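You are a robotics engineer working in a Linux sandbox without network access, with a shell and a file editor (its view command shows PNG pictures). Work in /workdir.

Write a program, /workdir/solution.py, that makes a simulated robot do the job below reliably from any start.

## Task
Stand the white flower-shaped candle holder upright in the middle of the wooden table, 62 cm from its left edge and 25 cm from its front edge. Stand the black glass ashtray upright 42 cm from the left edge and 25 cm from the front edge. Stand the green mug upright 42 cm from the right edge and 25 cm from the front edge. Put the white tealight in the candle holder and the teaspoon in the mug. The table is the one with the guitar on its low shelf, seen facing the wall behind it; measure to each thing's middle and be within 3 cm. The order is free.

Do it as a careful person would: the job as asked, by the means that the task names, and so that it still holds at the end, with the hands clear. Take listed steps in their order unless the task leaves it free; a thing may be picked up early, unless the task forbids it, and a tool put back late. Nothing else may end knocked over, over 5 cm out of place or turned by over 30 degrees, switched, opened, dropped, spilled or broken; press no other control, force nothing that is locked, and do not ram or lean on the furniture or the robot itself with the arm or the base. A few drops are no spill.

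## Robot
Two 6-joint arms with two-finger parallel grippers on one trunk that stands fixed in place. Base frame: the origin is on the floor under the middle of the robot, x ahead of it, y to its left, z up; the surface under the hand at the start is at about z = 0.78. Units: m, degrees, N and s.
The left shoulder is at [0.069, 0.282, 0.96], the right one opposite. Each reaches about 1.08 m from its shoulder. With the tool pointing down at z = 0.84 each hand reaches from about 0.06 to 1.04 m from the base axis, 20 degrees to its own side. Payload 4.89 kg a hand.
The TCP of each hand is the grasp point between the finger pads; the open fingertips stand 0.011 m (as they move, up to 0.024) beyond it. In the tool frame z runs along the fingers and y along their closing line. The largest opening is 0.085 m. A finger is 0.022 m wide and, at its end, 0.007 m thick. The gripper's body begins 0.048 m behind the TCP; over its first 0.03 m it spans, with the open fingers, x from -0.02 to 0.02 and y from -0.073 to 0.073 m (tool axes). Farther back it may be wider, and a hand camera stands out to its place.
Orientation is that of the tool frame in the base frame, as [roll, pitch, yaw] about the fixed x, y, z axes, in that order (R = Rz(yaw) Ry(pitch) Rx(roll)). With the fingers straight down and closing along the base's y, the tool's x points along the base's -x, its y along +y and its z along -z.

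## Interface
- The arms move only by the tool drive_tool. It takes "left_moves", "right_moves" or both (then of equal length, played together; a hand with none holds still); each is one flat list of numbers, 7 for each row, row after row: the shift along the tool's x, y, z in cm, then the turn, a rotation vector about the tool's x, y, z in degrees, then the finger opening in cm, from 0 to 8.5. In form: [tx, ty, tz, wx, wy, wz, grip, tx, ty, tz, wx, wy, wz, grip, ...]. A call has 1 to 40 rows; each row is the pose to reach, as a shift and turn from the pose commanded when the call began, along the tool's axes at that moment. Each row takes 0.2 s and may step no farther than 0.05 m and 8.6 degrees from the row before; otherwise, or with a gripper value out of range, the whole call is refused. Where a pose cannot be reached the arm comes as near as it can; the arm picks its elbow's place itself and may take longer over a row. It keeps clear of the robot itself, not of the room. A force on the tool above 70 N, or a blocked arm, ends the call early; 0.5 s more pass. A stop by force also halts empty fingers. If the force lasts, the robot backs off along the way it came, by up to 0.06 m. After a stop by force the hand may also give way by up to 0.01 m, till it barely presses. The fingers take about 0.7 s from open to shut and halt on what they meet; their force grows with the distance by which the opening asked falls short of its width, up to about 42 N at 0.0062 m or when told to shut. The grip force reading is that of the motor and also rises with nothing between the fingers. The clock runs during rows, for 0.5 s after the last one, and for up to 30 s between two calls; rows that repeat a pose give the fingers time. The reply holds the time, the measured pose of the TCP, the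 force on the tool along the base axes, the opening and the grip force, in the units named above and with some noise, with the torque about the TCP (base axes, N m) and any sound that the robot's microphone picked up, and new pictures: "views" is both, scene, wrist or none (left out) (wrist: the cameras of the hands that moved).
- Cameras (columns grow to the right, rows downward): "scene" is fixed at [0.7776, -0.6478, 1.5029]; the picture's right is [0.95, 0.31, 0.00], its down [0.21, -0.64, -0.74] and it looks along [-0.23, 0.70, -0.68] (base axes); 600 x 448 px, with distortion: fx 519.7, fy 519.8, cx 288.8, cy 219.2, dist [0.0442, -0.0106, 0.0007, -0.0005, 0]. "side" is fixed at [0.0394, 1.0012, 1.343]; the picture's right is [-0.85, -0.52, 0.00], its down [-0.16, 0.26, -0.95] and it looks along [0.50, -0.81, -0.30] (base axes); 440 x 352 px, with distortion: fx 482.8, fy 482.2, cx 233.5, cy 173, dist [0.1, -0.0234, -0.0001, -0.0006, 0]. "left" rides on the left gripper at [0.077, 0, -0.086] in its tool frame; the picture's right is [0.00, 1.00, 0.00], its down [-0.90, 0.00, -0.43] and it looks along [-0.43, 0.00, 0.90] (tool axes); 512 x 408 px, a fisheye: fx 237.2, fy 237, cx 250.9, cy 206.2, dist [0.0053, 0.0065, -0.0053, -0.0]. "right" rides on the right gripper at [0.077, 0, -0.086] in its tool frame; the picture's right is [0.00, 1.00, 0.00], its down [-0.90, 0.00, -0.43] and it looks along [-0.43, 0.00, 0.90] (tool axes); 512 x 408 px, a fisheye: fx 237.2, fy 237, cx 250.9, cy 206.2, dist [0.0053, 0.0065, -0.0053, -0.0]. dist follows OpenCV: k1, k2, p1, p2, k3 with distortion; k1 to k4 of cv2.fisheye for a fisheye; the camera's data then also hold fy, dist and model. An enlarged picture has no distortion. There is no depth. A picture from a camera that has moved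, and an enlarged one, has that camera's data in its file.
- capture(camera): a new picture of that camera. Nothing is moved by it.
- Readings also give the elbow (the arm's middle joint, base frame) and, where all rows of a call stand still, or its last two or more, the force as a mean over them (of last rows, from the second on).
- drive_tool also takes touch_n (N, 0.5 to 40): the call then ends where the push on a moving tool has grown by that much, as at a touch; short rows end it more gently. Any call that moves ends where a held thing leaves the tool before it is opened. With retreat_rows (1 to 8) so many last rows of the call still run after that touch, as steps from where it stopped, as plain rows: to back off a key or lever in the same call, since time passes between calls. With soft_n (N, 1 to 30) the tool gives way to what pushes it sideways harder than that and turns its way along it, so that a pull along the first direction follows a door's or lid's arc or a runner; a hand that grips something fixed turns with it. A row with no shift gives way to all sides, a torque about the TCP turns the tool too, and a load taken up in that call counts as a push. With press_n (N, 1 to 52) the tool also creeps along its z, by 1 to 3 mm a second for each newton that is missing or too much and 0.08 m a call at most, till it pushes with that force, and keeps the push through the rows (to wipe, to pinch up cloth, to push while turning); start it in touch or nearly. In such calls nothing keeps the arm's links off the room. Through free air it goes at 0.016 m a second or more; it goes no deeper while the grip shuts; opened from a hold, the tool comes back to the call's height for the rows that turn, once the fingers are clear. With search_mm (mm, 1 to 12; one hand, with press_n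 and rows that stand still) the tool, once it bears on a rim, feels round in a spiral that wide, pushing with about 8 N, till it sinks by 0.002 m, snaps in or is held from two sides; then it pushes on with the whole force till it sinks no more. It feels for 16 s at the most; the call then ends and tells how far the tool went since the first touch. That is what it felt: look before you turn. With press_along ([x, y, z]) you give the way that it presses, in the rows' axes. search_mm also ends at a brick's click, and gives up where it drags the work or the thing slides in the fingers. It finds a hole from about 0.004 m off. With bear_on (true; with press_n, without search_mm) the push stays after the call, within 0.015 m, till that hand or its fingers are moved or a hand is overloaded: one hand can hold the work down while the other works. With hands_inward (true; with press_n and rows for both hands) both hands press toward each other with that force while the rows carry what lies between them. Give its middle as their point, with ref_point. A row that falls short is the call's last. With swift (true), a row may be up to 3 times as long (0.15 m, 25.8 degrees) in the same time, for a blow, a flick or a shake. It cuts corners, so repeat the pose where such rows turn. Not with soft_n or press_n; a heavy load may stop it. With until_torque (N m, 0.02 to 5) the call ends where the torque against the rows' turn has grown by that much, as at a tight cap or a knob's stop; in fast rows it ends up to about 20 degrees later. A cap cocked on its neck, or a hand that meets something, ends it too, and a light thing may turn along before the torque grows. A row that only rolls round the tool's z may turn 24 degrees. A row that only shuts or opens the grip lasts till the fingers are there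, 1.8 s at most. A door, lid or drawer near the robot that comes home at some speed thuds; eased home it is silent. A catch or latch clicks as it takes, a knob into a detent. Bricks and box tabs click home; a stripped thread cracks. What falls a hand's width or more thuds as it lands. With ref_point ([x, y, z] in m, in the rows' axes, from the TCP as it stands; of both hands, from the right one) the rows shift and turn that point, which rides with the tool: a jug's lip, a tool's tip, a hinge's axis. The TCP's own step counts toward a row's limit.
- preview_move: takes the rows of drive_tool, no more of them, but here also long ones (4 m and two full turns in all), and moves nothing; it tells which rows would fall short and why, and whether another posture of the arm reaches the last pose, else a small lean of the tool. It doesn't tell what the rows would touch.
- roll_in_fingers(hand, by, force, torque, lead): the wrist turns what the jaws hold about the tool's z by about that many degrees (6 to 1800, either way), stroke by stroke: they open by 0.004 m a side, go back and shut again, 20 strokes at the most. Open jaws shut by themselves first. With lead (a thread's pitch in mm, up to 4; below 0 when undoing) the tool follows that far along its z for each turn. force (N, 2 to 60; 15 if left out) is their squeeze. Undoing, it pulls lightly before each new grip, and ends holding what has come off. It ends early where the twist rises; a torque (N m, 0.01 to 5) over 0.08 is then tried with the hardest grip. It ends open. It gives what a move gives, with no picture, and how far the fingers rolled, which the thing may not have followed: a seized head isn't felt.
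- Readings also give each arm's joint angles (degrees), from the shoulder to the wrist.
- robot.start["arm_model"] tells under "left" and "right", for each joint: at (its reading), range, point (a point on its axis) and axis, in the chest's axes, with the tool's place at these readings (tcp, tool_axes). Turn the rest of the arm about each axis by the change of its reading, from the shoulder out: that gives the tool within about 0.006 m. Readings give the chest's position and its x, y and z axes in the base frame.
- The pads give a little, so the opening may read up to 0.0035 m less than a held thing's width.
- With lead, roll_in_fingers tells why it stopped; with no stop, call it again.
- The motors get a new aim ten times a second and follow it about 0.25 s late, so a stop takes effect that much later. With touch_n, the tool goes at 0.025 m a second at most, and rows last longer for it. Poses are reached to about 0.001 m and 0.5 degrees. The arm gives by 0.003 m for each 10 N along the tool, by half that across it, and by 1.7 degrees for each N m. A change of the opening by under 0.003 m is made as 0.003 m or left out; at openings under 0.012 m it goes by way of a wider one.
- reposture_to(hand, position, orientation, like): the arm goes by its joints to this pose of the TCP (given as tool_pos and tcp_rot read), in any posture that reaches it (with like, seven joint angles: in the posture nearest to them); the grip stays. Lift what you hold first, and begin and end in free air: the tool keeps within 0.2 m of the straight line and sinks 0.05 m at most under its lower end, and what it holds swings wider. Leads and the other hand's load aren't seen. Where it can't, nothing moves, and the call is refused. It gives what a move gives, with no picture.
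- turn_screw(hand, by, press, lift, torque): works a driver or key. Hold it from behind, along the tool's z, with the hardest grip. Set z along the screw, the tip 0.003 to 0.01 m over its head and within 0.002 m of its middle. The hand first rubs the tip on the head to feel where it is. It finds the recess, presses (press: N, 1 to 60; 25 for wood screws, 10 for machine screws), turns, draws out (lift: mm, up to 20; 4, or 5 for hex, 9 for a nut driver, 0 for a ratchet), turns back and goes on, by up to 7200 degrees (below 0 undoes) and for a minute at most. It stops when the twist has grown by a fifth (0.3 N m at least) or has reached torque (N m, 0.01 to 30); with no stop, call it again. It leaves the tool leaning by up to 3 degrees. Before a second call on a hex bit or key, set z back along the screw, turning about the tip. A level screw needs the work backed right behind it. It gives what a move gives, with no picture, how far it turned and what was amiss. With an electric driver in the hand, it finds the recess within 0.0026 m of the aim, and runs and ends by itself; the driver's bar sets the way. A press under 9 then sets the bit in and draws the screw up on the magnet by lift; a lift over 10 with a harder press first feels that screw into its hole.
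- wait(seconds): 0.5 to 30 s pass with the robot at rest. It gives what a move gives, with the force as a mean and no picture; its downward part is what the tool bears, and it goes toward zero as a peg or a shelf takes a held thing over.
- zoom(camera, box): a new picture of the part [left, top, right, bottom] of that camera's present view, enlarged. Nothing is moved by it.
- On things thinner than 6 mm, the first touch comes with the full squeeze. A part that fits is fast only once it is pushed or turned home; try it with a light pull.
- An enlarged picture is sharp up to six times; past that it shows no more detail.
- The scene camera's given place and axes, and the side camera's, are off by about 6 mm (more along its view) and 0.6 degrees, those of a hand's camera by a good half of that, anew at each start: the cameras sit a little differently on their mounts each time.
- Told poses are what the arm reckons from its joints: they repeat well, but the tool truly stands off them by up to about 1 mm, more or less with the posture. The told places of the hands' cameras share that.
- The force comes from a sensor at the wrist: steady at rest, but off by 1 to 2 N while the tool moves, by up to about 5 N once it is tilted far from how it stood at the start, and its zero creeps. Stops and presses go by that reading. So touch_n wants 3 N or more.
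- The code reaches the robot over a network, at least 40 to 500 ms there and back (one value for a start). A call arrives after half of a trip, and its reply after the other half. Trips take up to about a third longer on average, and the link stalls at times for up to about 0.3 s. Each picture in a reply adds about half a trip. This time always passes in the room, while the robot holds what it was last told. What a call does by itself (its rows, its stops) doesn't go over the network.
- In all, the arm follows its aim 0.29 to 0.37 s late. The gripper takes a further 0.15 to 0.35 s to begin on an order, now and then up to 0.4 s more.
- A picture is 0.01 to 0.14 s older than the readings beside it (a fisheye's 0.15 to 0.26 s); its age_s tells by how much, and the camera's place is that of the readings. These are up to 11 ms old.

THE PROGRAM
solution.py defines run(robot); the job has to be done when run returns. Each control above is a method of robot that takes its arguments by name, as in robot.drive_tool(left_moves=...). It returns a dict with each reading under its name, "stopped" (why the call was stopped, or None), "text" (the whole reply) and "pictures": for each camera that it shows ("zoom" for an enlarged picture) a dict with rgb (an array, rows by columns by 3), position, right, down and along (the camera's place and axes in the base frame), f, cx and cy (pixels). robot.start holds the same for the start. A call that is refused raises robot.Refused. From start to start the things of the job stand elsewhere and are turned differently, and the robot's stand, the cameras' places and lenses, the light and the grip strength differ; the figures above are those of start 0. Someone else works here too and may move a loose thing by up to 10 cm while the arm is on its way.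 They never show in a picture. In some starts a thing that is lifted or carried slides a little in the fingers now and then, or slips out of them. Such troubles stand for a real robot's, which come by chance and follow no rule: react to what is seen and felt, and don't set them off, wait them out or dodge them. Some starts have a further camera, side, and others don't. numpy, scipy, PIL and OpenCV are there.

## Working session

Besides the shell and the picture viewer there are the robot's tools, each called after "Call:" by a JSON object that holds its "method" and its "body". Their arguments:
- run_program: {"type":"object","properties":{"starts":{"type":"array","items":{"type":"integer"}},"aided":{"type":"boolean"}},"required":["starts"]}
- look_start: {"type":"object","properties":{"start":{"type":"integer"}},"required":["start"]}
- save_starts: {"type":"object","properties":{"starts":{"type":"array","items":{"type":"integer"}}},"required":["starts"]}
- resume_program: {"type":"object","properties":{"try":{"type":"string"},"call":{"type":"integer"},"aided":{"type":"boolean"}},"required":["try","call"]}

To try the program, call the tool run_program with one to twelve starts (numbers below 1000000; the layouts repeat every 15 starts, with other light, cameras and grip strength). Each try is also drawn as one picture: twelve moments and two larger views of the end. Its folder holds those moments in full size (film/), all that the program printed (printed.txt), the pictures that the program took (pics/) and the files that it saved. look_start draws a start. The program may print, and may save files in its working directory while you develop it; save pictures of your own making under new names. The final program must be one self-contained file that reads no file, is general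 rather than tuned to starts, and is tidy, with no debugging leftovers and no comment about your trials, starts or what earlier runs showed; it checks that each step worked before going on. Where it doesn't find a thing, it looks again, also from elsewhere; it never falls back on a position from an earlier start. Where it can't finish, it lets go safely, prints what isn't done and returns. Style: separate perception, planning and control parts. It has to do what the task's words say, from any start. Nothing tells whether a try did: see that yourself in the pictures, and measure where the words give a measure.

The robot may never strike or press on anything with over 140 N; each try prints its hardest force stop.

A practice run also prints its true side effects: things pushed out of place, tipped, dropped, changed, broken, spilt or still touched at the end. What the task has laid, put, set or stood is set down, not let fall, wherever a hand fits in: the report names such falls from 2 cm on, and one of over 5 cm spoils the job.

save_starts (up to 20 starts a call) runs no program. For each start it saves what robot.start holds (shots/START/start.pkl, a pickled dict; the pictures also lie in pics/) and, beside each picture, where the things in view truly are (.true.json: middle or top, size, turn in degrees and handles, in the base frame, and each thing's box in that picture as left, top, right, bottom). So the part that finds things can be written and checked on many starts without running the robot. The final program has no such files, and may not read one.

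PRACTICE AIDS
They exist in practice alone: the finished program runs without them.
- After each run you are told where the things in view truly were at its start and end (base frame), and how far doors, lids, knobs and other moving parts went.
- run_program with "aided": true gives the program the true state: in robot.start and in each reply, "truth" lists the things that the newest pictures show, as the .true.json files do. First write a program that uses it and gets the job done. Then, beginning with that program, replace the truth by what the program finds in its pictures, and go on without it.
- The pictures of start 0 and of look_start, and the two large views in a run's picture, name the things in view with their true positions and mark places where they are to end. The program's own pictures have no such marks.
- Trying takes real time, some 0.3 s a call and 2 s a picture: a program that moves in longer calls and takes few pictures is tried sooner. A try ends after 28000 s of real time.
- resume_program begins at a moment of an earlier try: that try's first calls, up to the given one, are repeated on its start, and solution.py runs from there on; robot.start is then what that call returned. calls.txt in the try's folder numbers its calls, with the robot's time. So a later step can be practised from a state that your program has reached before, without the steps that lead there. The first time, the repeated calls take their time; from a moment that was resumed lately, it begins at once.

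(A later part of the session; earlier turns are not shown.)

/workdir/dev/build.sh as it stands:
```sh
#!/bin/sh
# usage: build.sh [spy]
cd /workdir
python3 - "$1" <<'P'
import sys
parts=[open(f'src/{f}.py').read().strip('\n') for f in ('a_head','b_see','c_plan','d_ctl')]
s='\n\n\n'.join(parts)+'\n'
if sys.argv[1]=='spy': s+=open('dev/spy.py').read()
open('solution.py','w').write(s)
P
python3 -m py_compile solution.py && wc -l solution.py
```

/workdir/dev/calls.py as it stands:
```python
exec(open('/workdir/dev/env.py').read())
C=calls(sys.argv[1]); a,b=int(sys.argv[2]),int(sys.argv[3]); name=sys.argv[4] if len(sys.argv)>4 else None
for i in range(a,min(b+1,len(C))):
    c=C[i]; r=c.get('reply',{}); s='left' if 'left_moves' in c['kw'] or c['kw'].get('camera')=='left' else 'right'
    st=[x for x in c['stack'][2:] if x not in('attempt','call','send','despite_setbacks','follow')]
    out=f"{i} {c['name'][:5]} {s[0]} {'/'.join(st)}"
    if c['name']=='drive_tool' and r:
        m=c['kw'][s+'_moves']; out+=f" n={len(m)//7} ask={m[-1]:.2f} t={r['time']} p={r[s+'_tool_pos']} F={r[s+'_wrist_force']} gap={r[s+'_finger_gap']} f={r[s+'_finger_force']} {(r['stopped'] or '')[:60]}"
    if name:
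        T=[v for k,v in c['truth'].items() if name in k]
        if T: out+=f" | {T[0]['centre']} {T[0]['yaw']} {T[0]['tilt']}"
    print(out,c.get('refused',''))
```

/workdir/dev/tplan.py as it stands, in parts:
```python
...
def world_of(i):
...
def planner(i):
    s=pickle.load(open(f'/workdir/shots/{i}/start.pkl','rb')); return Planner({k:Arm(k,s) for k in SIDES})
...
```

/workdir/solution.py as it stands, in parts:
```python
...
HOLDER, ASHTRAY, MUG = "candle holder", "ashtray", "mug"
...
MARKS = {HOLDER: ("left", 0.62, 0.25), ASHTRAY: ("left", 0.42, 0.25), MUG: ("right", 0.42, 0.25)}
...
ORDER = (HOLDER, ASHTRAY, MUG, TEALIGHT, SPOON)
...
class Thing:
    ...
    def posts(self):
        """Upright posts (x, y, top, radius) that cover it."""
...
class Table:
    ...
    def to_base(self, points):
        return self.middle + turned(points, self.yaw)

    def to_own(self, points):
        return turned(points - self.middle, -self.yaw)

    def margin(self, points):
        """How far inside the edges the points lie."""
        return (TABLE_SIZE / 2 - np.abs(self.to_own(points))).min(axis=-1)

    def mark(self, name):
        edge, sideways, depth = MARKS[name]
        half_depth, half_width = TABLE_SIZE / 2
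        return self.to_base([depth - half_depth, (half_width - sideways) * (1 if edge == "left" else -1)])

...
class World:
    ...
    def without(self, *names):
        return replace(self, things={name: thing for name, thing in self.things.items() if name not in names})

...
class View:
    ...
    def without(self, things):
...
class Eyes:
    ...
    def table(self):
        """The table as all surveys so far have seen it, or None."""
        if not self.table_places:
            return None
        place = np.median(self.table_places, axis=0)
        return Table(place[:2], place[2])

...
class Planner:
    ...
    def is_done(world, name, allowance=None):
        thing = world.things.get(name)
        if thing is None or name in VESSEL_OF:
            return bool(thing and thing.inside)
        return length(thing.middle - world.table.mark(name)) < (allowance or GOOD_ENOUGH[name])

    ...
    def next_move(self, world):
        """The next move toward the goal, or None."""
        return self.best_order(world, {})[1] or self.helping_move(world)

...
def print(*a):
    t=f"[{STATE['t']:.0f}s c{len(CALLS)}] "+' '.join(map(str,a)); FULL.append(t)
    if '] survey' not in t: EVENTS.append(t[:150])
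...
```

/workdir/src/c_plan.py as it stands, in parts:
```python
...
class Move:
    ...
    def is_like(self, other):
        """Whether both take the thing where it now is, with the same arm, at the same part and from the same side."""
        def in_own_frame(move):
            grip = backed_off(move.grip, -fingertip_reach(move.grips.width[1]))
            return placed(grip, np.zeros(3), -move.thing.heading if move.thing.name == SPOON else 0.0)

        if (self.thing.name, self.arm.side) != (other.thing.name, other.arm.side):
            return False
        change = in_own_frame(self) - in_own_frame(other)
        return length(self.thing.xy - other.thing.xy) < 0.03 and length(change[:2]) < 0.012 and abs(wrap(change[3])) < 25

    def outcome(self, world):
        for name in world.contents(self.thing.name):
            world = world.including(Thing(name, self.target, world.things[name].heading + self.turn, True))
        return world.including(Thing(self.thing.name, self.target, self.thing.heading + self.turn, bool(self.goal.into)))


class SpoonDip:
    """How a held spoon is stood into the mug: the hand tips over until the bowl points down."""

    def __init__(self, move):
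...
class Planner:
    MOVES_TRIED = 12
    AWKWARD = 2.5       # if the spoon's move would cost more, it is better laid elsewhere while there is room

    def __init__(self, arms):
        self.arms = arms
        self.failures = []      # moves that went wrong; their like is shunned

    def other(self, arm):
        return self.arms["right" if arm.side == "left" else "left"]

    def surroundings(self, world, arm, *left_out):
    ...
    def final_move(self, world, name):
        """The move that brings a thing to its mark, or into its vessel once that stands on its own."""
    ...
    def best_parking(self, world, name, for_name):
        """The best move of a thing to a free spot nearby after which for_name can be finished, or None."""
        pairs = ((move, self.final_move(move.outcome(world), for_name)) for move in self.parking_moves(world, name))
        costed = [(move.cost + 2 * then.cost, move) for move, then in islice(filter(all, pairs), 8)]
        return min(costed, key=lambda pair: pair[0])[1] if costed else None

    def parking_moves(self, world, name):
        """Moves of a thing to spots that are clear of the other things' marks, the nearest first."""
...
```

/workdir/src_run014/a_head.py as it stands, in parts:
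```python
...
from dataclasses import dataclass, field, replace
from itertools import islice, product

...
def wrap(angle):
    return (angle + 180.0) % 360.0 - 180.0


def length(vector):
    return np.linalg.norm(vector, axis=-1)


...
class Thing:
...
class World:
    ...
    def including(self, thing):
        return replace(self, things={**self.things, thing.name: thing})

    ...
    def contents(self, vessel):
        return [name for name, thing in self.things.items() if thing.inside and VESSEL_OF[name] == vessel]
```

```bash
cd /workdir && time python3 dev/tplan.py
```

```text
0 True can:r c1.0 y-60 l57 t0 h2 3s | ash:l c0.0 y-0 l0 t0 h2 1s | mug:r c0.0 y-0 l0 t0 h2 1s | tea:r c0.3 y75 l0 t0 h7 0s | tea:r c1.3 y173 l33 t-53 h12 0s
1 True *tea:l c0.4 y5 l18 t-60 h2 12s | can:r c0.8 y158 l57 t-30 h2 4s | ash:l c0.0 y-15 l0 t0 h2 3s | tea:l c0.0 y-105 l0 t0 h7 1s | mug:r c0.0 y0 l0 t0 h2 0s | tea:r c0.5 y125 l33 t-5 h12 0s
2 True can:r c0.7 y-60 l57 t0 h2 5s | ash:l c0.0 y-0 l0 t0 h2 4s | mug:r c0.0 y15 l0 t0 h2 3s | tea:l c0.2 y75 l0 t0 h7 2s | tea:r c0.2 y-20 l18 t5 h12 0s
3 True mug:r c0.0 y15 l0 t0 h2 8s | tea:r c0.2 y-39 l18 t24 h12 6s | can:l c1.2 y-98 l57 t-45 h2 1s | tea:r c0.2 y60 l0 t0 h7 0s | ash:l c0.0 y0 l0 t0 h2 0s
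4 True mug:r c0.0 y-0 l0 t0 h2 3s | tea:r c0.5 y88 l33 t2 h12 2s | can:l c1.8 y-120 l57 t-30 h2 1s | tea:r c1.2 y60 l0 t0 h7 0s | ash:l c0.0 y0 l0 t0 h2 0s
5 True mug:r c0.1 y-60 l0 t0 h2 7s | tea:r c1.3 y-6 l0 t-9 h12 4s | can:l c0.7 y75 l57 t0 h2 2s | tea:l c1.0 y60 l0 t0 h7 1s | ash:l c0.0 y-0 l0 t0 h2 0s
6 True can:l c0.9 y60 l57 t15 h2 11s | ash:l c0.0 y-0 l0 t0 h2 6s | mug:r c0.0 y-0 l0 t0 h2 3s | tea:r c0.2 y75 l0 t0 h7 2s | tea:r c2.3 y94 l0 t-109 h12 1s
7 True mug:r c0.0 y-0 l0 t0 h2 8s | can:l c1.3 y-120 l57 t-30 h2 5s | tea:r c0.2 y30 l0 t0 h7 3s | ash:l c0.0 y0 l0 t0 h2 0s | tea:r c1.0 y169 l33 t-49 h12 0s
8 True *tea:l c0.7 y-91 l18 t60 h2 32s | mug:r c0.0 y15 l0 t0 h2 7s | tea:r c0.7 y149 l33 t-29 h12 5s | can:l c0.8 y97 l57 t0 h2 2s | ash:l c0.0 y0 l0 t0 h2 1s | tea:l c1.0 y90 l0 t0 h7 1s
9 True *tea:r c0.7 y8 l0 t-60 h2 15s | can:l c1.6 y52 l57 t15 h2 5s | ash:l c0.0 y0 l0 t0 h2 4s | mug:r c0.0 y15 l0 t0 h2 2s | tea:r c2.3 y15 l0 t0 h8 2s | tea:r c0.4 y-52 l18 t37 h12 0s
10 True *tea:r c1.1 y-7 l0 t110 h2 15s | mug:r c0.0 y15 l0 t0 h2 6s | can:l c0.7 y82 l57 t0 h2 3s | ash:l c0.0 y0 l0 t0 h2 2s | tea:r c0.4 y75 l0 t0 h7 1s | tea:r c0.5 y103 l33 t2 h12 0s
11 True can:l c0.7 y60 l57 t0 h2 3s | ash:l c0.0 y0 l0 t0 h2 2s | tea:r c0.1 y-90 l0 t0 h7 1s | mug:r c0.0 y15 l0 t0 h2 0s | tea:r c1.1 y175 l33 t-55 h12 0s
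12 True mug:r c0.0 y0 l0 t0 h2 5s | tea:r c0.5 y89 l33 t1 h12 4s | can:l c0.8 y90 l57 t0 h2 1s | ash:l c0.0 y-0 l0 t0 h2 1s | tea:r c0.3 y120 l0 t0 h7 1s
13 True can:l c0.7 y68 l57 t0 h2 7s | ash:l c0.0 y-0 l0 t0 h2 4s | mug:r c0.0 y30 l0 t0 h2 2s | tea:r c0.1 y90 l0 t0 h7 1s | tea:r c0.5 y69 l33 t-24 h12 0s
14 True mug:r c0.0 y-0 l0 t0 h2 3s | tea:r c1.7 y9 l0 t-24 h12 2s | can:l c0.7 y75 l57 t0 h2 2s | tea:l c1.0 y60 l0 t0 h7 1s | ash:l c0.0 y0 l0 t0 h2 0s
real	4m16.702s
user	4m15.305s
sys	0m1.515s
```

```bash
cd /workdir && python3 - <<'E'
p='src/c_plan.py'; s=open(p).read()
s=s.replace('''        """Whether both take the thing where it now is, with the same arm, at the same part and from the same side."""
''','''        """Whether both take the thing at the same place, with the same arm and with much the same grip."""
''')
s=s.replace('''        if (self.thing.name, self.arm.side) != (other.thing.name, other.arm.side):
            return False
        change = in_own_frame(self) - in_own_frame(other)
        return length(self.thing.xy - other.thing.xy) < 0.03 and length(change[:2]) < 0.012 and abs(wrap(change[3])) < 25

    def outcome(self, world):
        for name in world.contents(self.thing.name):
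            world = world.including(Thing(name, self.target, world.things[name].heading + self.turn, True))
        return world.including(Thing(self.thing.name, self.target, self.thing.heading + self.turn, bool(self.goal.into)))
''','''        if (self.thing.name, self.arm.side) != (other.thing.name, other.arm.side):
            return False
        change = in_own_frame(self) - in_own_frame(other)
        is_same_grip = length(change[:2]) < 0.012 and abs(wrap(change[3])) < 25
        return is_same_grip and length(self.thing.xy - other.thing.xy) < 0.03

    def outcome(self, world):
        """The world as it should be after the move."""
        moved = [replace(self.thing, inside=bool(self.goal.into))]
        moved += [world.things[name] for name in world.contents(self.thing.name)]
        for thing in moved:
            world = world.including(replace(thing, xy=self.target, heading=thing.heading + self.turn))
        return world
''')
s=s.replace('''        pairs = ((move, self.final_move(move.outcome(world), for_name)) for move in self.parking_moves(world, name))
        costed = [(move.cost + 2 * then.cost, move) for move, then in islice(filter(all, pairs), 8)]
        return min(costed, key=lambda pair: pair[0])[1] if costed else None
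''','''        options = []
        for move in self.parking_moves(world, name):
            then = self.final_move(move.outcome(world), for_name)
            if then:
                options.append((move.cost + 2 * then.cost, move))
            if len(options) == self.PARKINGS_TRIED:
                break
        return min(options, key=lambda option: option[0])[1] if options else None
''')
s=s.replace("    MOVES_TRIED = 12\n","    MOVES_TRIED = 12\n    PARKINGS_TRIED = 8\n")
open(p,'w').write(s)
p='src/a_head.py'; s=open(p).read()
s=s.replace("from itertools import islice, product","from itertools import product")
open(p,'w').write(s)
E
dev/build.sh && awk 'length>120{print FILENAME": "FNR": "length}' solution.py; python3 -m pyflakes solution.py 2>&1 | head; python3 - <<'E'
import ast,re
src=open('/workdir/solution.py').read(); t=ast.parse(src)
names=set()
for n in ast.walk(t):
    if isinstance(n,(ast.FunctionDef,ast.ClassDef)): names.add(n.name)
    if isinstance(n,ast.Assign):
        for g in n.targets:
            for x in ast.walk(g):
                if isinstance(x,ast.Name): names.add(x.id)
                if isinstance(x,ast.Attribute): names.add(x.attr)
    if isinstance(n,ast.arg): names.add(n.arg)
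print([n for n in names if len(re.findall(r'\b'+n+r'\b',src))<2])
E
(python3 dev/tmoved.py 100 115 > /tmp/m1.txt 2>&1 &) ; (python3 dev/tmoved.py 115 130 > /tmp/m2.txt 2>&1 &); dev/build.sh spy
```

```text
1581 solution.py
python3.13: No module named pyflakes
[]
1631 solution.py
```

Call:
{"method": "run_program", "body": {"starts": [43,44,45,46,47,48,49,53,54,55,70,85], "aided": true}}

```text
start 43: the program ran to its end; ended at 239 s after 110 calls; force stops 0; side effects: none; picture: runs/015_start43/film.png
truly, at the start (base frame, m): tealight holder middle [0.603, 0.178, 0.805], turned 98.0 degrees; guitar table top [0.79, -0.05, 0.78], turned -90.0 degrees; glass ashtray middle [0.882, 0.312, 0.802], turned 18.0 degrees; mug middle [0.729, -0.171, 0.827], turned -90.0 degrees; unlit tealight middle [0.656, -0.002, 0.787], turned -131.0 degrees; teaspoon middle [0.634, -0.163, 0.787], turned -111.0 degrees
truly, at the end (base frame, m): tealight holder middle [0.79, -0.049, 0.805], turned 97.0 degrees; guitar table top [0.79, -0.05, 0.78], turned -90.0 degrees; glass ashtray middle [0.79, 0.15, 0.802], turned 17.0 degrees; mug middle [0.788, -0.257, 0.827], turned -92.0 degrees; unlit tealight middle [0.79, -0.046, 0.837], turned -132.0 degrees; teaspoon middle [0.8, -0.228, 0.848], turned -137.0 degrees
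truly, parts that move: capo jaw turns from 0 (shut) to 28 (open) degrees: -0 at the start, -0 to -0 on the way, -0 at the end
[3s c7] > candle holder left [ 0.79 -0.05] cost 0.7
[57s c25] > ashtray left [0.79 0.15] cost 0.0
[97s c43] > mug right [ 0.79 -0.25] cost 0.0
[134s c61] > tealight right in cost 0.1
[180s c83] > teaspoon right in cost 0.5
[239s c111] The table is laid.

start 44: the program ran to its end; ended at 207 s after 119 calls; force stops 0; side effects: none; picture: runs/015_start44/film.png
truly, at the start (base frame, m): tealight holder middle [0.645, 0.024, 0.805], turned 89.0 degrees; guitar table top [0.79, -0.1, 0.78], turned -90.0 degrees; glass ashtray middle [0.887, 0.448, 0.802], turned -170.0 degrees; mug middle [0.595, -0.314, 0.827], turned -90.0 degrees; unlit tealight middle [0.79, 0.219, 0.787], turned -20.0 degrees; teaspoon middle [0.82, -0.018, 0.787], turned -171.0 degrees
truly, at the end (base frame, m): tealight holder middle [0.79, -0.102, 0.805], turned 91.0 degrees; guitar table top [0.79, -0.1, 0.78], turned -90.0 degrees; glass ashtray middle [0.788, 0.097, 0.802], turned -171.0 degrees; mug middle [0.789, -0.307, 0.827], turned -91.0 degrees; unlit tealight middle [0.792, -0.101, 0.837], turned -19.0 degrees; teaspoon middle [0.807, -0.291, 0.848], turned 166.0 degrees
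truly, parts that move: capo jaw turns from 0 (shut) to 28 (open) degrees: -0 at the start, -0 to -0 on the way, -0 at the end
[3s c7] > mug right [ 0.79 -0.3 ] cost 0.0
[36s c27] > teaspoon right in cost 1.7
[84s c54] > candle holder left [ 0.79 -0.1 ] cost 0.7
[124s c74] > tealight left in cost 1.0
[166s c98] > ashtray left [0.79 0.1 ] cost 0.0
[207s c120] The table is laid.

start 45: the program ran to its end; ended at 216 s after 110 calls; force stops 0; side effects: none; picture: runs/015_start45/film.png
truly, at the start (base frame, m): tealight holder middle [0.551, 0.185, 0.805], turned -86.0 degrees; guitar table top [0.74, -0.05, 0.78], turned -90.0 degrees; glass ashtray middle [0.831, 0.261, 0.802], turned -152.0 degrees; mug middle [0.653, -0.26, 0.827], turned -90.0 degrees; unlit tealight middle [0.735, 0.044, 0.787], turned -110.0 degrees; teaspoon middle [0.613, -0.125, 0.787], turned -7.0 degrees
truly, at the end (base frame, m): tealight holder middle [0.739, -0.051, 0.805], turned -85.0 degrees; guitar table top [0.74, -0.05, 0.78], turned -90.0 degrees; glass ashtray middle [0.739, 0.151, 0.802], turned -153.0 degrees; mug middle [0.739, -0.255, 0.827], turned -91.0 degrees; unlit tealight middle [0.739, -0.049, 0.837], turned -109.0 degrees; teaspoon middle [0.731, -0.222, 0.848], turned -63.0 degrees
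truly, parts that move: capo jaw turns from 0 (shut) to 28 (open) degrees: -0 at the start, -0 to -0 on the way, -0 at the end
[3s c6] > candle holder right [ 0.74 -0.05] cost 1.1
[49s c24] > ashtray left [0.74 0.15] cost 0.0
[84s c42] > mug right [ 0.74 -0.25] cost 0.0
[116s c60] > tealight right in cost 0.3
[156s c82] > teaspoon right in cost 1.5
[216s c111] The table is laid.

start 46: the program ran to its end; ended at 305 s after 130 calls; force stops 0; side effects: none; picture: runs/015_start46/film.png
truly, at the start (base frame, m): tealight holder middle [0.547, 0.073, 0.805], turned -135.0 degrees; guitar table top [0.74, -0.05, 0.78], turned -90.0 degrees; glass ashtray middle [0.829, 0.152, 0.802], turned -147.0 degrees; mug middle [0.656, -0.342, 0.827], turned -90.0 degrees; unlit tealight middle [0.68, -0.147, 0.787], turned 30.0 degrees; teaspoon middle [0.555, -0.144, 0.787], turned 5.0 degrees; polishing cloth middle [0.632, -0.552, 0.781], its own corners [[0.512, -0.447, 0.781], [0.526, -0.665, 0.781], [0.745, -0.652, 0.781], [0.732, -0.435, 0.782]], 100% lying open; guitar slide middle [0.9, -0.38, 0.81], turned -90.0 degrees; capo middle [0.916, -0.316, 0.785], turned -70.0 degrees; capo jaw middle [0.925, -0.334, 0.785], turned to -0.0 degrees (shut 0.0, open 28.0); neck rest middle [0.93, -0.55, 0.794], turned -90.0 degrees
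truly, at the end (base frame, m): tealight holder middle [0.737, -0.052, 0.805], turned -140.0 degrees; guitar table top [0.74, -0.05, 0.78], turned -90.0 degrees; glass ashtray middle [0.738, 0.15, 0.802], turned -146.0 degrees; mug middle [0.735, -0.256, 0.827], turned -92.0 degrees; unlit tealight middle [0.737, -0.053, 0.837], turned 30.0 degrees; teaspoon middle [0.728, -0.224, 0.848], turned -62.0 degrees
truly, parts that move: capo jaw turns from 0 (shut) to 28 (open) degrees: -0 at the start, -0 to -0 on the way, -0 at the end
[4s c6] > teaspoon left [ 0.6 -0.2] cost 0.4
[68s c27] > candle holder left [ 0.74 -0.05] cost 0.8
[119s c45] > ashtray left [0.74 0.15] cost 0.0
[158s c63] > tealight left in cost 0.0
[205s c85] > mug right [ 0.74 -0.25] cost 0.0
[240s c103] > teaspoon right in cost 0.5
[305s c131] The table is laid.

start 47: the program ran to its end; ended at 243 s after 127 calls; force stops 0; side effects: none; picture: runs/015_start47/film.png
truly, at the start (base frame, m): tealight holder middle [0.657, 0.014, 0.805], turned 139.0 degrees; guitar table top [0.74, -0.05, 0.78], turned -90.0 degrees; glass ashtray middle [0.705, 0.412, 0.802], turned -129.0 degrees; mug middle [0.632, -0.207, 0.827], turned -90.0 degrees; unlit tealight middle [0.621, 0.286, 0.787], turned -123.0 degrees; teaspoon middle [0.575, -0.097, 0.787], turned 160.0 degrees
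truly, at the end (base frame, m): tealight holder middle [0.74, -0.053, 0.805], turned 139.0 degrees; guitar table top [0.74, -0.05, 0.78], turned -90.0 degrees; glass ashtray middle [0.741, 0.148, 0.802], turned -128.0 degrees; mug middle [0.736, -0.26, 0.827], turned -93.0 degrees; unlit tealight middle [0.742, -0.052, 0.837], turned -123.0 degrees; teaspoon middle [0.753, -0.248, 0.848], turned 167.0 degrees
truly, parts that move: capo jaw turns from 0 (shut) to 28 (open) degrees: -0 at the start, -0 to -0 on the way, -0 at the end
[3s c6] > candle holder right [ 0.74 -0.05] cost 0.7
[47s c24] > ashtray left [0.74 0.15] cost 0.0
[85s c42] > mug right [ 0.74 -0.25] cost 0.0
[119s c60] > tealight left in cost 0.2
[163s c82] > teaspoon right in cost 0.1
[175s c87]   MOVED teaspoon [0.575, -0.097, 0.787] [0.561, -0.168, 0.787] 18
[181s c92] Trouble with the teaspoon: the fingers shut to 0 mm, which is no hold on it.
[190s c99] > teaspoon right in cost 0.2
[242s c128] The table is laid.

start 48: the program ran to its end; ended at 231 s after 119 calls; force stops 0; side effects: none; picture: runs/015_start48/film.png
truly, at the start (base frame, m): tealight holder middle [0.645, 0.447, 0.805], turned 11.0 degrees; guitar table top [0.79, -0.1, 0.78], turned -90.0 degrees; glass ashtray middle [0.78, 0.407, 0.802], turned -3.0 degrees; mug middle [0.657, -0.172, 0.827], turned -90.0 degrees; unlit tealight middle [0.821, 0.011, 0.787], turned 161.0 degrees; teaspoon middle [0.605, 0.089, 0.787], turned 141.0 degrees
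truly, at the end (base frame, m): tealight holder middle [0.786, -0.1, 0.805], turned -34.0 degrees; guitar table top [0.79, -0.1, 0.78], turned -90.0 degrees; glass ashtray middle [0.79, 0.102, 0.802], turned 0.0 degrees; mug middle [0.781, -0.306, 0.827], turned -96.0 degrees; unlit tealight middle [0.786, -0.099, 0.837], turned 161.0 degrees; teaspoon middle [0.798, -0.292, 0.848], turned 164.0 degrees
truly, parts that move: capo jaw turns from 0 (shut) to 28 (open) degrees: -0 at the start, -0 to -0 on the way, -0 at the end
[3s c6] > mug right [ 0.79 -0.3 ] cost 0.0
[46s c24] > teaspoon right in cost 0.2
[103s c52] > candle holder left [ 0.79 -0.1 ] cost 1.2
[152s c73] > tealight right in cost 0.1
[191s c96] > ashtray left [0.79 0.1 ] cost 0.0
[231s c120] The table is laid.

start 49: the program ran to its end; ended at 243 s after 116 calls; force stops 0; side effects: none; picture: runs/015_start49/film.png
truly, at the start (base frame, m): tealight holder middle [0.876, 0.151, 0.805], turned -113.0 degrees; guitar table top [0.84, -0.1, 0.78], turned -90.0 degrees; glass ashtray middle [0.823, 0.333, 0.802], turned 146.0 degrees; mug middle [0.683, -0.326, 0.827], turned -90.0 degrees; unlit tealight middle [0.863, -0.009, 0.787], turned -22.0 degrees; teaspoon middle [0.71, -0.162, 0.787], turned -92.0 degrees
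truly, at the end (base frame, m): tealight holder middle [0.838, -0.101, 0.805], turned -142.0 degrees; guitar table top [0.84, -0.1, 0.78], turned -90.0 degrees; glass ashtray middle [0.838, 0.099, 0.802], turned 144.0 degrees; mug middle [0.837, -0.305, 0.827], turned -90.0 degrees; unlit tealight middle [0.839, -0.099, 0.837], turned -22.0 degrees; teaspoon middle [0.836, -0.272, 0.848], turned -92.0 degrees
truly, parts that move: capo jaw turns from 0 (shut) to 28 (open) degrees: -0 at the start, -0 to -0 on the way, -0 at the end
[4s c6] > mug right [ 0.84 -0.3 ] cost 0.0
[42s c24] > teaspoon right in cost 0.5
[99s c50] > candle holder left [ 0.84 -0.1 ] cost 1.8
[149s c71] > tealight right in cost 1.1
[196s c95] > ashtray left [0.84 0.1 ] cost 0.0
[243s c117] The table is laid.

start 53: the program ran to its end; ended at 328 s after 139 calls; force stops 0; side effects: none; picture: runs/015_start53/film.png
truly, at the start (base frame, m): tealight holder middle [0.691, 0.323, 0.805], turned -125.0 degrees; guitar table top [0.84, 0.0, 0.78], turned -90.0 degrees; glass ashtray middle [0.896, 0.378, 0.802], turned -21.0 degrees; mug middle [0.734, -0.188, 0.827], turned -90.0 degrees; unlit tealight middle [0.792, 0.385, 0.787], turned -16.0 degrees; teaspoon middle [0.604, 0.186, 0.787], turned -91.0 degrees
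truly, at the end (base frame, m): tealight holder middle [0.838, 0.002, 0.805], turned -140.0 degrees; guitar table top [0.84, 0.0, 0.78], turned -90.0 degrees; glass ashtray middle [0.839, 0.2, 0.802], turned -21.0 degrees; mug middle [0.834, -0.206, 0.827], turned -94.0 degrees; unlit tealight middle [0.839, 0.004, 0.837], turned -17.0 degrees; teaspoon middle [0.827, -0.175, 0.848], turned -63.0 degrees
truly, parts that move: capo jaw turns from 0 (shut) to 28 (open) degrees: -0 at the start, -0 to -0 on the way, -0 at the end
[4s c6] > teaspoon left [0.7  0.15] cost 0.7
[75s c27] > mug right [ 0.84 -0.2 ] cost 0.0
[119s c45] > teaspoon right in cost 0.7
[183s c72] > candle holder left [ 0.84 -0.  ] cost 0.9
[232s c92] > ashtray left [0.84 0.2 ] cost 0.0
[273s c115] > tealight left in cost 1.5
[328s c140] The table is laid.

start 54: the program ran to its end; ended at 284 s after 134 calls; force stops 0; side effects: none; picture: runs/015_start54/film.png
truly, at the start (base frame, m): tealight holder middle [0.739, 0.23, 0.805], turned 180.0 degrees; guitar table top [0.79, 0.0, 0.78], turned -90.0 degrees; glass ashtray middle [0.768, 0.452, 0.802], turned 146.0 degrees; mug middle [0.611, -0.047, 0.827], turned -90.0 degrees; unlit tealight middle [0.708, -0.021, 0.787], turned 178.0 degrees; teaspoon middle [0.775, -0.082, 0.787], turned -172.0 degrees
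truly, at the end (base frame, m): tealight holder middle [0.789, 0.006, 0.805], turned 150.0 degrees; guitar table top [0.79, 0.0, 0.78], turned -90.0 degrees; glass ashtray middle [0.79, 0.202, 0.802], turned 146.0 degrees; mug middle [0.785, -0.202, 0.827], turned -93.0 degrees; unlit tealight middle [0.789, 0.003, 0.837], turned -167.0 degrees; teaspoon middle [0.802, -0.187, 0.848], turned 163.0 degrees
truly, parts that move: capo jaw turns from 0 (shut) to 28 (open) degrees: -0 at the start, -0 to -0 on the way, -0 at the end
[4s c7] > teaspoon right [ 0.65 -0.27] cost 0.7
[64s c28] > candle holder left [0.79 0.  ] cost 1.6
[112s c46] > ashtray left [0.79 0.2 ] cost 0.0
[150s c64] > tealight left in cost 2.1
[198s c88] > mug right [ 0.79 -0.2 ] cost 0.0
[231s c106] > teaspoon right in cost 0.4
[284s c135] The table is laid.

start 55: the program ran to its end; ended at 262 s after 131 calls; force stops 0; side effects: none; picture: runs/015_start55/film.png
truly, at the start (base frame, m): tealight holder middle [0.796, 0.226, 0.805], turned -158.0 degrees; guitar table top [0.84, -0.05, 0.78], turned -90.0 degrees; glass ashtray middle [0.666, 0.428, 0.802], turned -82.0 degrees; mug middle [0.676, -0.028, 0.827], turned -90.0 degrees; unlit tealight middle [0.62, 0.255, 0.787], turned -102.0 degrees; teaspoon middle [0.791, -0.139, 0.787], turned 173.0 degrees
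truly, at the end (base frame, m): tealight holder middle [0.838, -0.045, 0.805], turned -158.0 degrees; guitar table top [0.84, -0.05, 0.78], turned -90.0 degrees; glass ashtray middle [0.838, 0.153, 0.802], turned -80.0 degrees; mug middle [0.834, -0.253, 0.827], turned -95.0 degrees; unlit tealight middle [0.838, -0.041, 0.837], turned -102.0 degrees; teaspoon middle [0.85, -0.24, 0.848], turned 168.0 degrees
truly, parts that move: capo jaw turns from 0 (shut) to 28 (open) degrees: -0 at the start, -0 to -0 on the way, -0 at the end
[3s c6] > teaspoon right [ 0.69 -0.32] cost 0.3
[55s c27] > candle holder left [ 0.84 -0.05] cost 0.7
[100s c45] > ashtray left [0.84 0.15] cost 0.0
[136s c63] > mug right [ 0.84 -0.25] cost 0.0
[170s c81] > tealight right in cost 0.3
[214s c103] > teaspoon right in cost 0.9
[262s c132] The table is laid.

start 70: the program ran to its end; ended at 269 s after 132 calls; force stops 0; side effects: none; picture: runs/015_start70/film.png
truly, at the start (base frame, m): tealight holder middle [0.796, 0.226, 0.805], turned -158.0 degrees; guitar table top [0.84, -0.05, 0.78], turned -90.0 degrees; glass ashtray middle [0.666, 0.428, 0.802], turned -82.0 degrees; mug middle [0.676, -0.028, 0.827], turned -90.0 degrees; unlit tealight middle [0.62, 0.255, 0.787], turned -102.0 degrees; teaspoon middle [0.791, -0.139, 0.787], turned 173.0 degrees
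truly, at the end (base frame, m): tealight holder middle [0.837, -0.048, 0.805], turned -158.0 degrees; guitar table top [0.84, -0.05, 0.78], turned -90.0 degrees; glass ashtray middle [0.838, 0.151, 0.802], turned -80.0 degrees; mug middle [0.833, -0.256, 0.827], turned -94.0 degrees; unlit tealight middle [0.837, -0.045, 0.837], turned -105.0 degrees; teaspoon middle [0.845, -0.244, 0.847], turned -176.0 degrees
truly, parts that move: capo jaw turns from 0 (shut) to 28 (open) degrees: -0 at the start, -0 to -0 on the way, -0 at the end
[3s c7] > teaspoon right [ 0.69 -0.32] cost 0.3
[56s c28] > candle holder left [ 0.84 -0.05] cost 0.7
[102s c46] > ashtray left [0.84 0.15] cost 0.0
[140s c64] > mug right [ 0.84 -0.25] cost 0.0
[174s c82] > tealight right in cost 0.3
[219s c105] > teaspoon right in cost 0.9
[269s c133] The table is laid.

start 85: the program ran to its end; ended at 285 s after 141 calls; force stops 0; side effects: none; picture: runs/015_start85/film.png
truly, at the start (base frame, m): tealight holder middle [0.796, 0.226, 0.805], turned -158.0 degrees; guitar table top [0.84, -0.05, 0.78], turned -90.0 degrees; glass ashtray middle [0.666, 0.428, 0.802], turned -82.0 degrees; mug middle [0.676, -0.028, 0.827], turned -90.0 degrees; unlit tealight middle [0.62, 0.255, 0.787], turned -102.0 degrees; teaspoon middle [0.791, -0.139, 0.787], turned 173.0 degrees
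truly, at the end (base frame, m): tealight holder middle [0.841, -0.049, 0.805], turned -158.0 degrees; guitar table top [0.84, -0.05, 0.78], turned -90.0 degrees; glass ashtray middle [0.84, 0.149, 0.802], turned -81.0 degrees; mug middle [0.836, -0.257, 0.827], turned -93.0 degrees; unlit tealight middle [0.841, -0.049, 0.837], turned -103.0 degrees; teaspoon middle [0.844, -0.226, 0.847], turned -121.0 degrees
truly, parts that move: capo jaw turns from 0 (shut) to 28 (open) degrees: -0 at the start, -0 to -0 on the way, -0 at the end
[3s c7] > teaspoon right [ 0.7 -0.2] cost 0.7
[59s c29] > mug right [ 0.84 -0.25] cost 0.2
[105s c49] > candle holder left [ 0.84 -0.05] cost 0.7
[150s c69] > ashtray left [0.84 0.15] cost 0.0
[187s c89] > tealight right in cost 0.4
[231s c113] > teaspoon right in cost 0.7
[285s c142] The table is laid.
```

```bash
cd /workdir; cat /tmp/m1.txt /tmp/m2.txt; python3 dev/calls.py 015_start47 84 94 teaspoon
```

```text
100 10 ok 16s !teasp !mug mug:r0.0 teasp:r1.7 candl:l0.7 ashtr:l0.0 !teali teali:r1.5 
101 11 ok 4s candl:l0.7 !ashtr !ashtr ashtr:l0.0 teali:r0.1 mug:r0.0 !teasp teasp:r1.4 
102 12 ok 6s !mug mug:r0.0 teasp:r0.5 !candl candl:l0.7 !ashtr ashtr:l0.0 teali:r0.3 
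103 13 ok 6s candl:l0.7 !ashtr !ashtr ashtr:l0.0 !mug mug:r0.0 teali:r0.1 teasp:r0.5 
104 14 ok 3s !mug mug:r0.0 !teasp teasp:r1.3 candl:l0.7 !teali teali:r0.3 ashtr:l0.0 
105 0 ok 3s candl:r1.0 !ashtr ashtr:l0.0 mug:r0.0 !teali teali:r0.0 !teasp teasp:r0.4 
106 1 ok 16s !teasp *teasp:l0.4 !candl candl:r0.7 ashtr:l0.0 teali:l0.0 !mug mug:r0.0 teasp:r0.4 
107 2 ok 5s !candl candl:l0.7 ashtr:l0.0 !mug mug:r0.0 !teali teali:l0.2 teasp:r0.1 
108 3 ok 11s mug:r0.0 !teasp teasp:r0.3 !candl candl:l1.1 !teali teali:r0.3 ashtr:l0.0 
109 4 ok 4s !mug mug:r0.2 !teasp !teasp teasp:r0.5 candl:l1.8 ashtr:l0.0 teali:r1.2 
110 5 ok 8s !mug !mug mug:r0.0 !teasp teasp:r0.1 candl:l0.7 teali:l1.0 ashtr:l0.0 
111 6 ok 13s !candl !candl candl:l0.9 !ashtr ashtr:l0.0 mug:r0.0 teali:r0.2 teasp:r2.3 
112 7 ok 8s mug:r0.0 !candl candl:l1.1 teali:r0.2 ashtr:l0.0 !teasp !teasp teasp:r0.5 
113 8 ok 35s *teasp:l0.7 mug:r0.0 teasp:r0.7 !candl !candl candl:l0.7 !ashtr teali:l0.7 ashtr:l0.0 
114 9 ok 16s *teasp:r0.7 !candl !candl candl:l1.4 ashtr:l0.0 mug:r0.0 !teali teali:r2.1 teasp:r0.4 
115 10 ok 17s *teasp:r1.1 !mug mug:r0.2 candl:l0.7 ashtr:l0.0 !teali !teali teali:r2.3 teasp:r0.5 
116 11 ok 6s !candl candl:l0.7 ashtr:l0.0 teali:r0.1 mug:r0.0 !teasp !teasp *teasp:r0.4 teasp:r0.6 
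117 12 ok 6s mug:r0.0 !teasp !candl !candl candl:l0.8 ashtr:l0.0 teali:r0.3 teasp:r0.6 
118 13 ok 7s candl:l0.7 !ashtr ashtr:l0.0 mug:r0.0 teali:r0.1 !teasp !teasp teasp:r0.5 
119 14 ok 26s mug:r0.0 !teasp *teasp:l1.0 candl:l0.7 !teali teali:l1.0 !ashtr ashtr:l0.0 teasp:r0.3 
120 0 ok 3s !candl candl:r1.0 !ashtr ashtr:l0.0 mug:r0.0 teali:r0.3 !teasp teasp:r1.3 
121 1 ok 15s *teasp:l0.4 candl:r0.8 !ashtr !ashtr ashtr:l0.0 !teali teali:r0.4 mug:r0.0 teasp:r0.5 
122 2 ok 6s !candl candl:r0.7 ashtr:l0.0 mug:r0.0 !teali teali:l0.2 !teasp teasp:r0.3 
123 3 ok 10s mug:r0.0 teasp:r0.2 !candl !candl candl:l0.9 !teali ashtr:l0.0 teali:r0.0 
124 4 ok 4s mug:r0.0 !teasp candl:l1.8 ashtr:l0.0 !teali !teali teali:r2.9 teasp:r0.5 
125 5 ok 8s !mug mug:r0.0 !teasp teasp:r1.6 candl:l0.7 teali:l1.0 !ashtr ashtr:l0.0 
126 6 ok 24s !candl mug:r0.0 !teasp *teasp:l0.0 teasp:r0.5 candl:l0.8 !ashtr ashtr:l0.0 teali:r0.2 
127 7 ok 8s !mug mug:r0.0 !candl candl:l0.8 teali:r0.2 !ashtr ashtr:l0.0 teasp:r1.0 
128 8 ok 35s *teasp:l0.7 !mug !mug mug:r0.0 teasp:r0.7 candl:l0.8 ashtr:l0.0 !teali teali:l1.4 
129 9 ok 15s *teasp:r0.7 candl:l1.6 !ashtr !ashtr ashtr:l0.0 !mug mug:r0.2 teali:r2.3 teasp:r0.4 
84 captu r work/approach/look_again/close_look/close_view/picture | [0.575, -0.097, 0.787] 160.0 0 
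85 drive r work/take/take/go n=5 ask=2.80 t=172.3 p=[0.6128, -0.1119, 0.8546] F=[-0.5, 0.8, 0.6] gap=0.0283 f=0.1  | [0.575, -0.097, 0.787] 160.0 0 
86 captu r work/take/take/is_still_there/close_view/picture | [0.575, -0.097, 0.787] 160.0 0 
87 drive r work/take/take/feel n=10 ask=2.80 t=175.4 p=[0.5979, -0.1066, 0.8118] F=[0.3, 1.3, 0.8] gap=0.0283 f=0.1  | [0.561, -0.168, 0.787] 175.0 18 
88 drive r work/take/take/feel n=10 ask=2.80 t=177.1 p=[0.5981, -0.1066, 0.8059] F=[0.2, 1.0, 1.2] gap=0.0283 f=0.1 stopped in row 5 (right hand): the force on the tool changed | [0.561, -0.168, 0.787] 175.0 18 
89 drive r work/take/take/feel n=7 ask=2.80 t=178.3 p=[0.5981, -0.1066, 0.8059] F=[0.3, 1.0, 1.0] gap=0.0283 f=0.1 stopped in row 2 (right hand): the force on the tool changed | [0.561, -0.168, 0.787] 175.0 18 
90 drive r work/take/take/go n=2 ask=2.80 t=179.5 p=[0.598, -0.1067, 0.8069] F=[0.3, 0.2, 0.1] gap=0.0283 f=0.1  | [0.561, -0.168, 0.787] 175.0 18 
91 drive r work/take/take/grasp/grasp/shut_on/set_opening n=1 ask=0.00 t=180.9 p=[0.598, -0.1067, 0.807] F=[0.3, 0.9, 0.1] gap=0.0 f=20.9  | [0.561, -0.168, 0.787] 175.0 18 
92 drive r work/let_go/set_opening n=1 ask=1.30 t=182.3 p=[0.598, -0.1067, 0.8069] F=[0.0, 0.7, 0.2] gap=0.0128 f=0.0  | [0.561, -0.168, 0.787] 175.0 18 
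93 drive r work/let_go/go n=6 ask=1.30 t=184.3 p=[0.6121, -0.1121, 0.8544] F=[-0.2, 1.3, -0.2] gap=0.0128 f=0.1  | [0.561, -0.168, 0.787] 175.0 18 
94 drive r work/survey/survey/travel n=13 ask=8.50 t=187.7 p=[0.5772, -0.3221, 1.1813] F=[0.3, -0.2, -0.1] gap=0.0848 f=0.0  | [0.561, -0.168, 0.787] 175.0 18 
```

View /workdir/runs/015_start55/film.png

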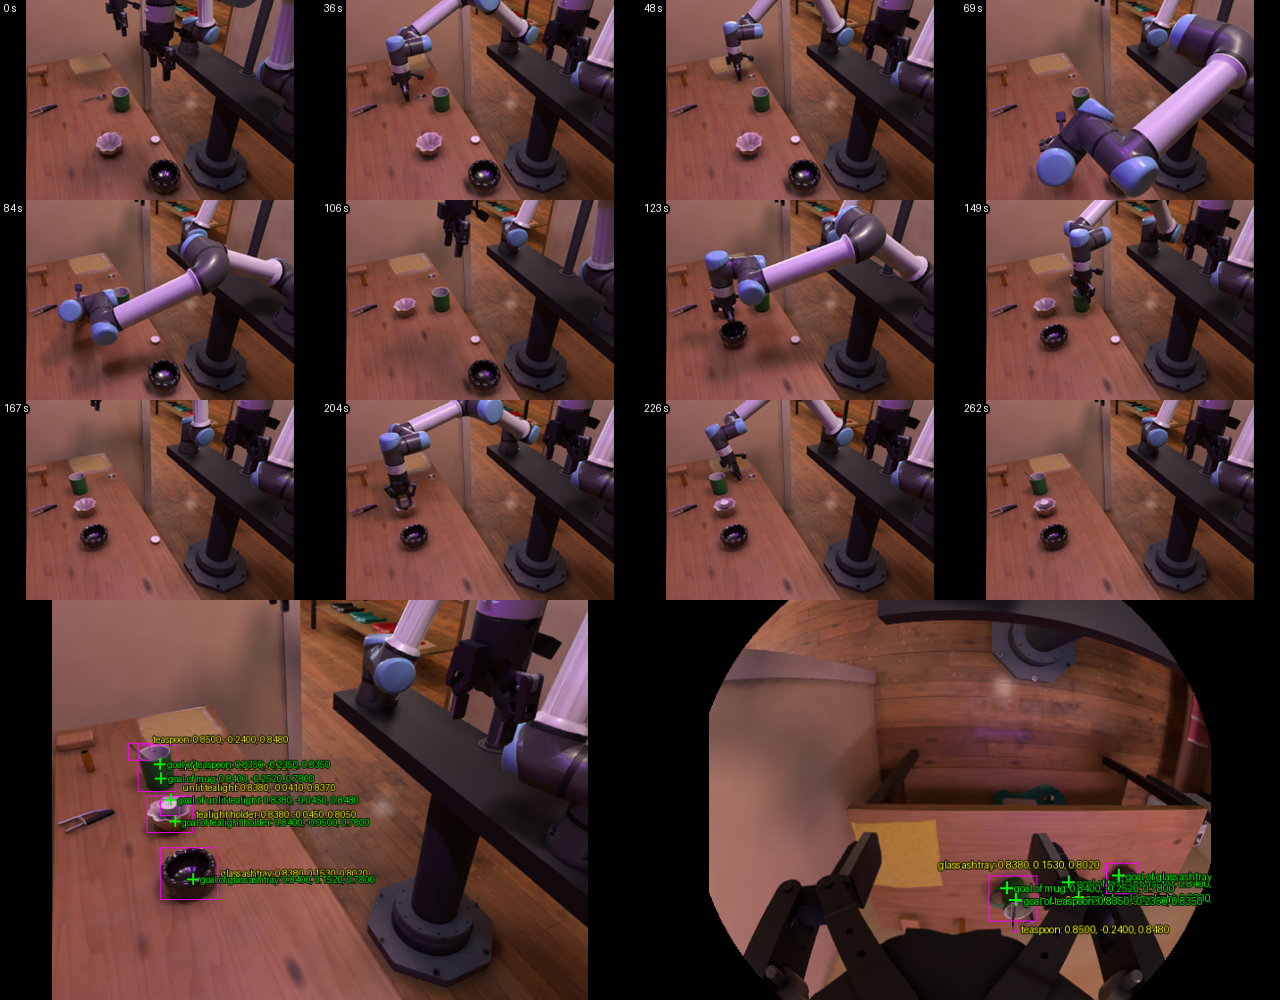

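```bash
cd /workdir && dev/build.sh && grep -n -i -E "truth|pickle|open\(|debug|spy|trial run|start [0-9]" solution.py; cp solution.py dev/solution_v1.py; md5sum solution.py
cat > dev/trandom.py <<'E'
exec(open('/workdir/dev/tmoved.py').read().split("def trial")[0])
W=[world_of(i) for i in range(15)]
own={n:np.array([w.table.to_own(w.things[n].xy) for w in W]) for n in ORDER}
def trial(seed):
    rng=np.random.default_rng(seed); i=seed%15; P=planner(i); w=world_of(i).without(*ORDER)
    for n in ORDER:
        lo,hi=own[n].min(0)-0.02,own[n].max(0)+0.02
        while True:
            t=Thing(n,w.table.to_base(rng.uniform(lo,hi)),-90 if n==MUG else rng.uniform(-180,180))
            Q=np.vstack([w.clutter]+[o.posts for o in w.things.values()])
            if w.table.margin(t.posts[:,:2]).min()>0.02 and (length(t.posts[:,None,:2]-Q[:,:2])-t.posts[:,None,3]-Q[:,3]).min()>0.015: break
        w=w.including(t)
    w0=w; out=[]; t0=time.process_time()
    for k in range(14):
        m=P.next_move(w)
        if m is None: break
        n=m.thing.name; park='*' if m.goal.spot is not None and (n not in MARKS or length(m.goal.spot-w.table.mark(n))>1e-6) else ''
        out.append(f"{park}{n[:5]}:{m.arm.side[0]}{m.cost:.1f}"); w=m.outcome(w)
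    ok=all(P.is_done(w,n) for n in ORDER)
    print(seed,i,'ok' if ok else 'FAIL',f'{time.process_time()-t0:.0f}s',' '.join(out),'' if ok else {n[:5]:(np.round(t.xy,3).tolist(),round(t.heading)) for n,t in w.things.items() if not P.is_done(w,n)},flush=True)
    if not ok: pickle.dump((i,w.table.__dict__,{n:t.__dict__ for n,t in w.things.items()},w.clutter),open(f'/tmp/rfail{seed}.pkl','wb'))
if __name__=='__main__':
    for seed in range(int(sys.argv[1]),int(sys.argv[2])): trial(seed)
E
(python3 dev/trandom.py 0 60 > /tmp/r1.txt 2>&1 &)
```

```text
1581 solution.py
87cccd79365227e27b8ca569bbb5c061  solution.py
```

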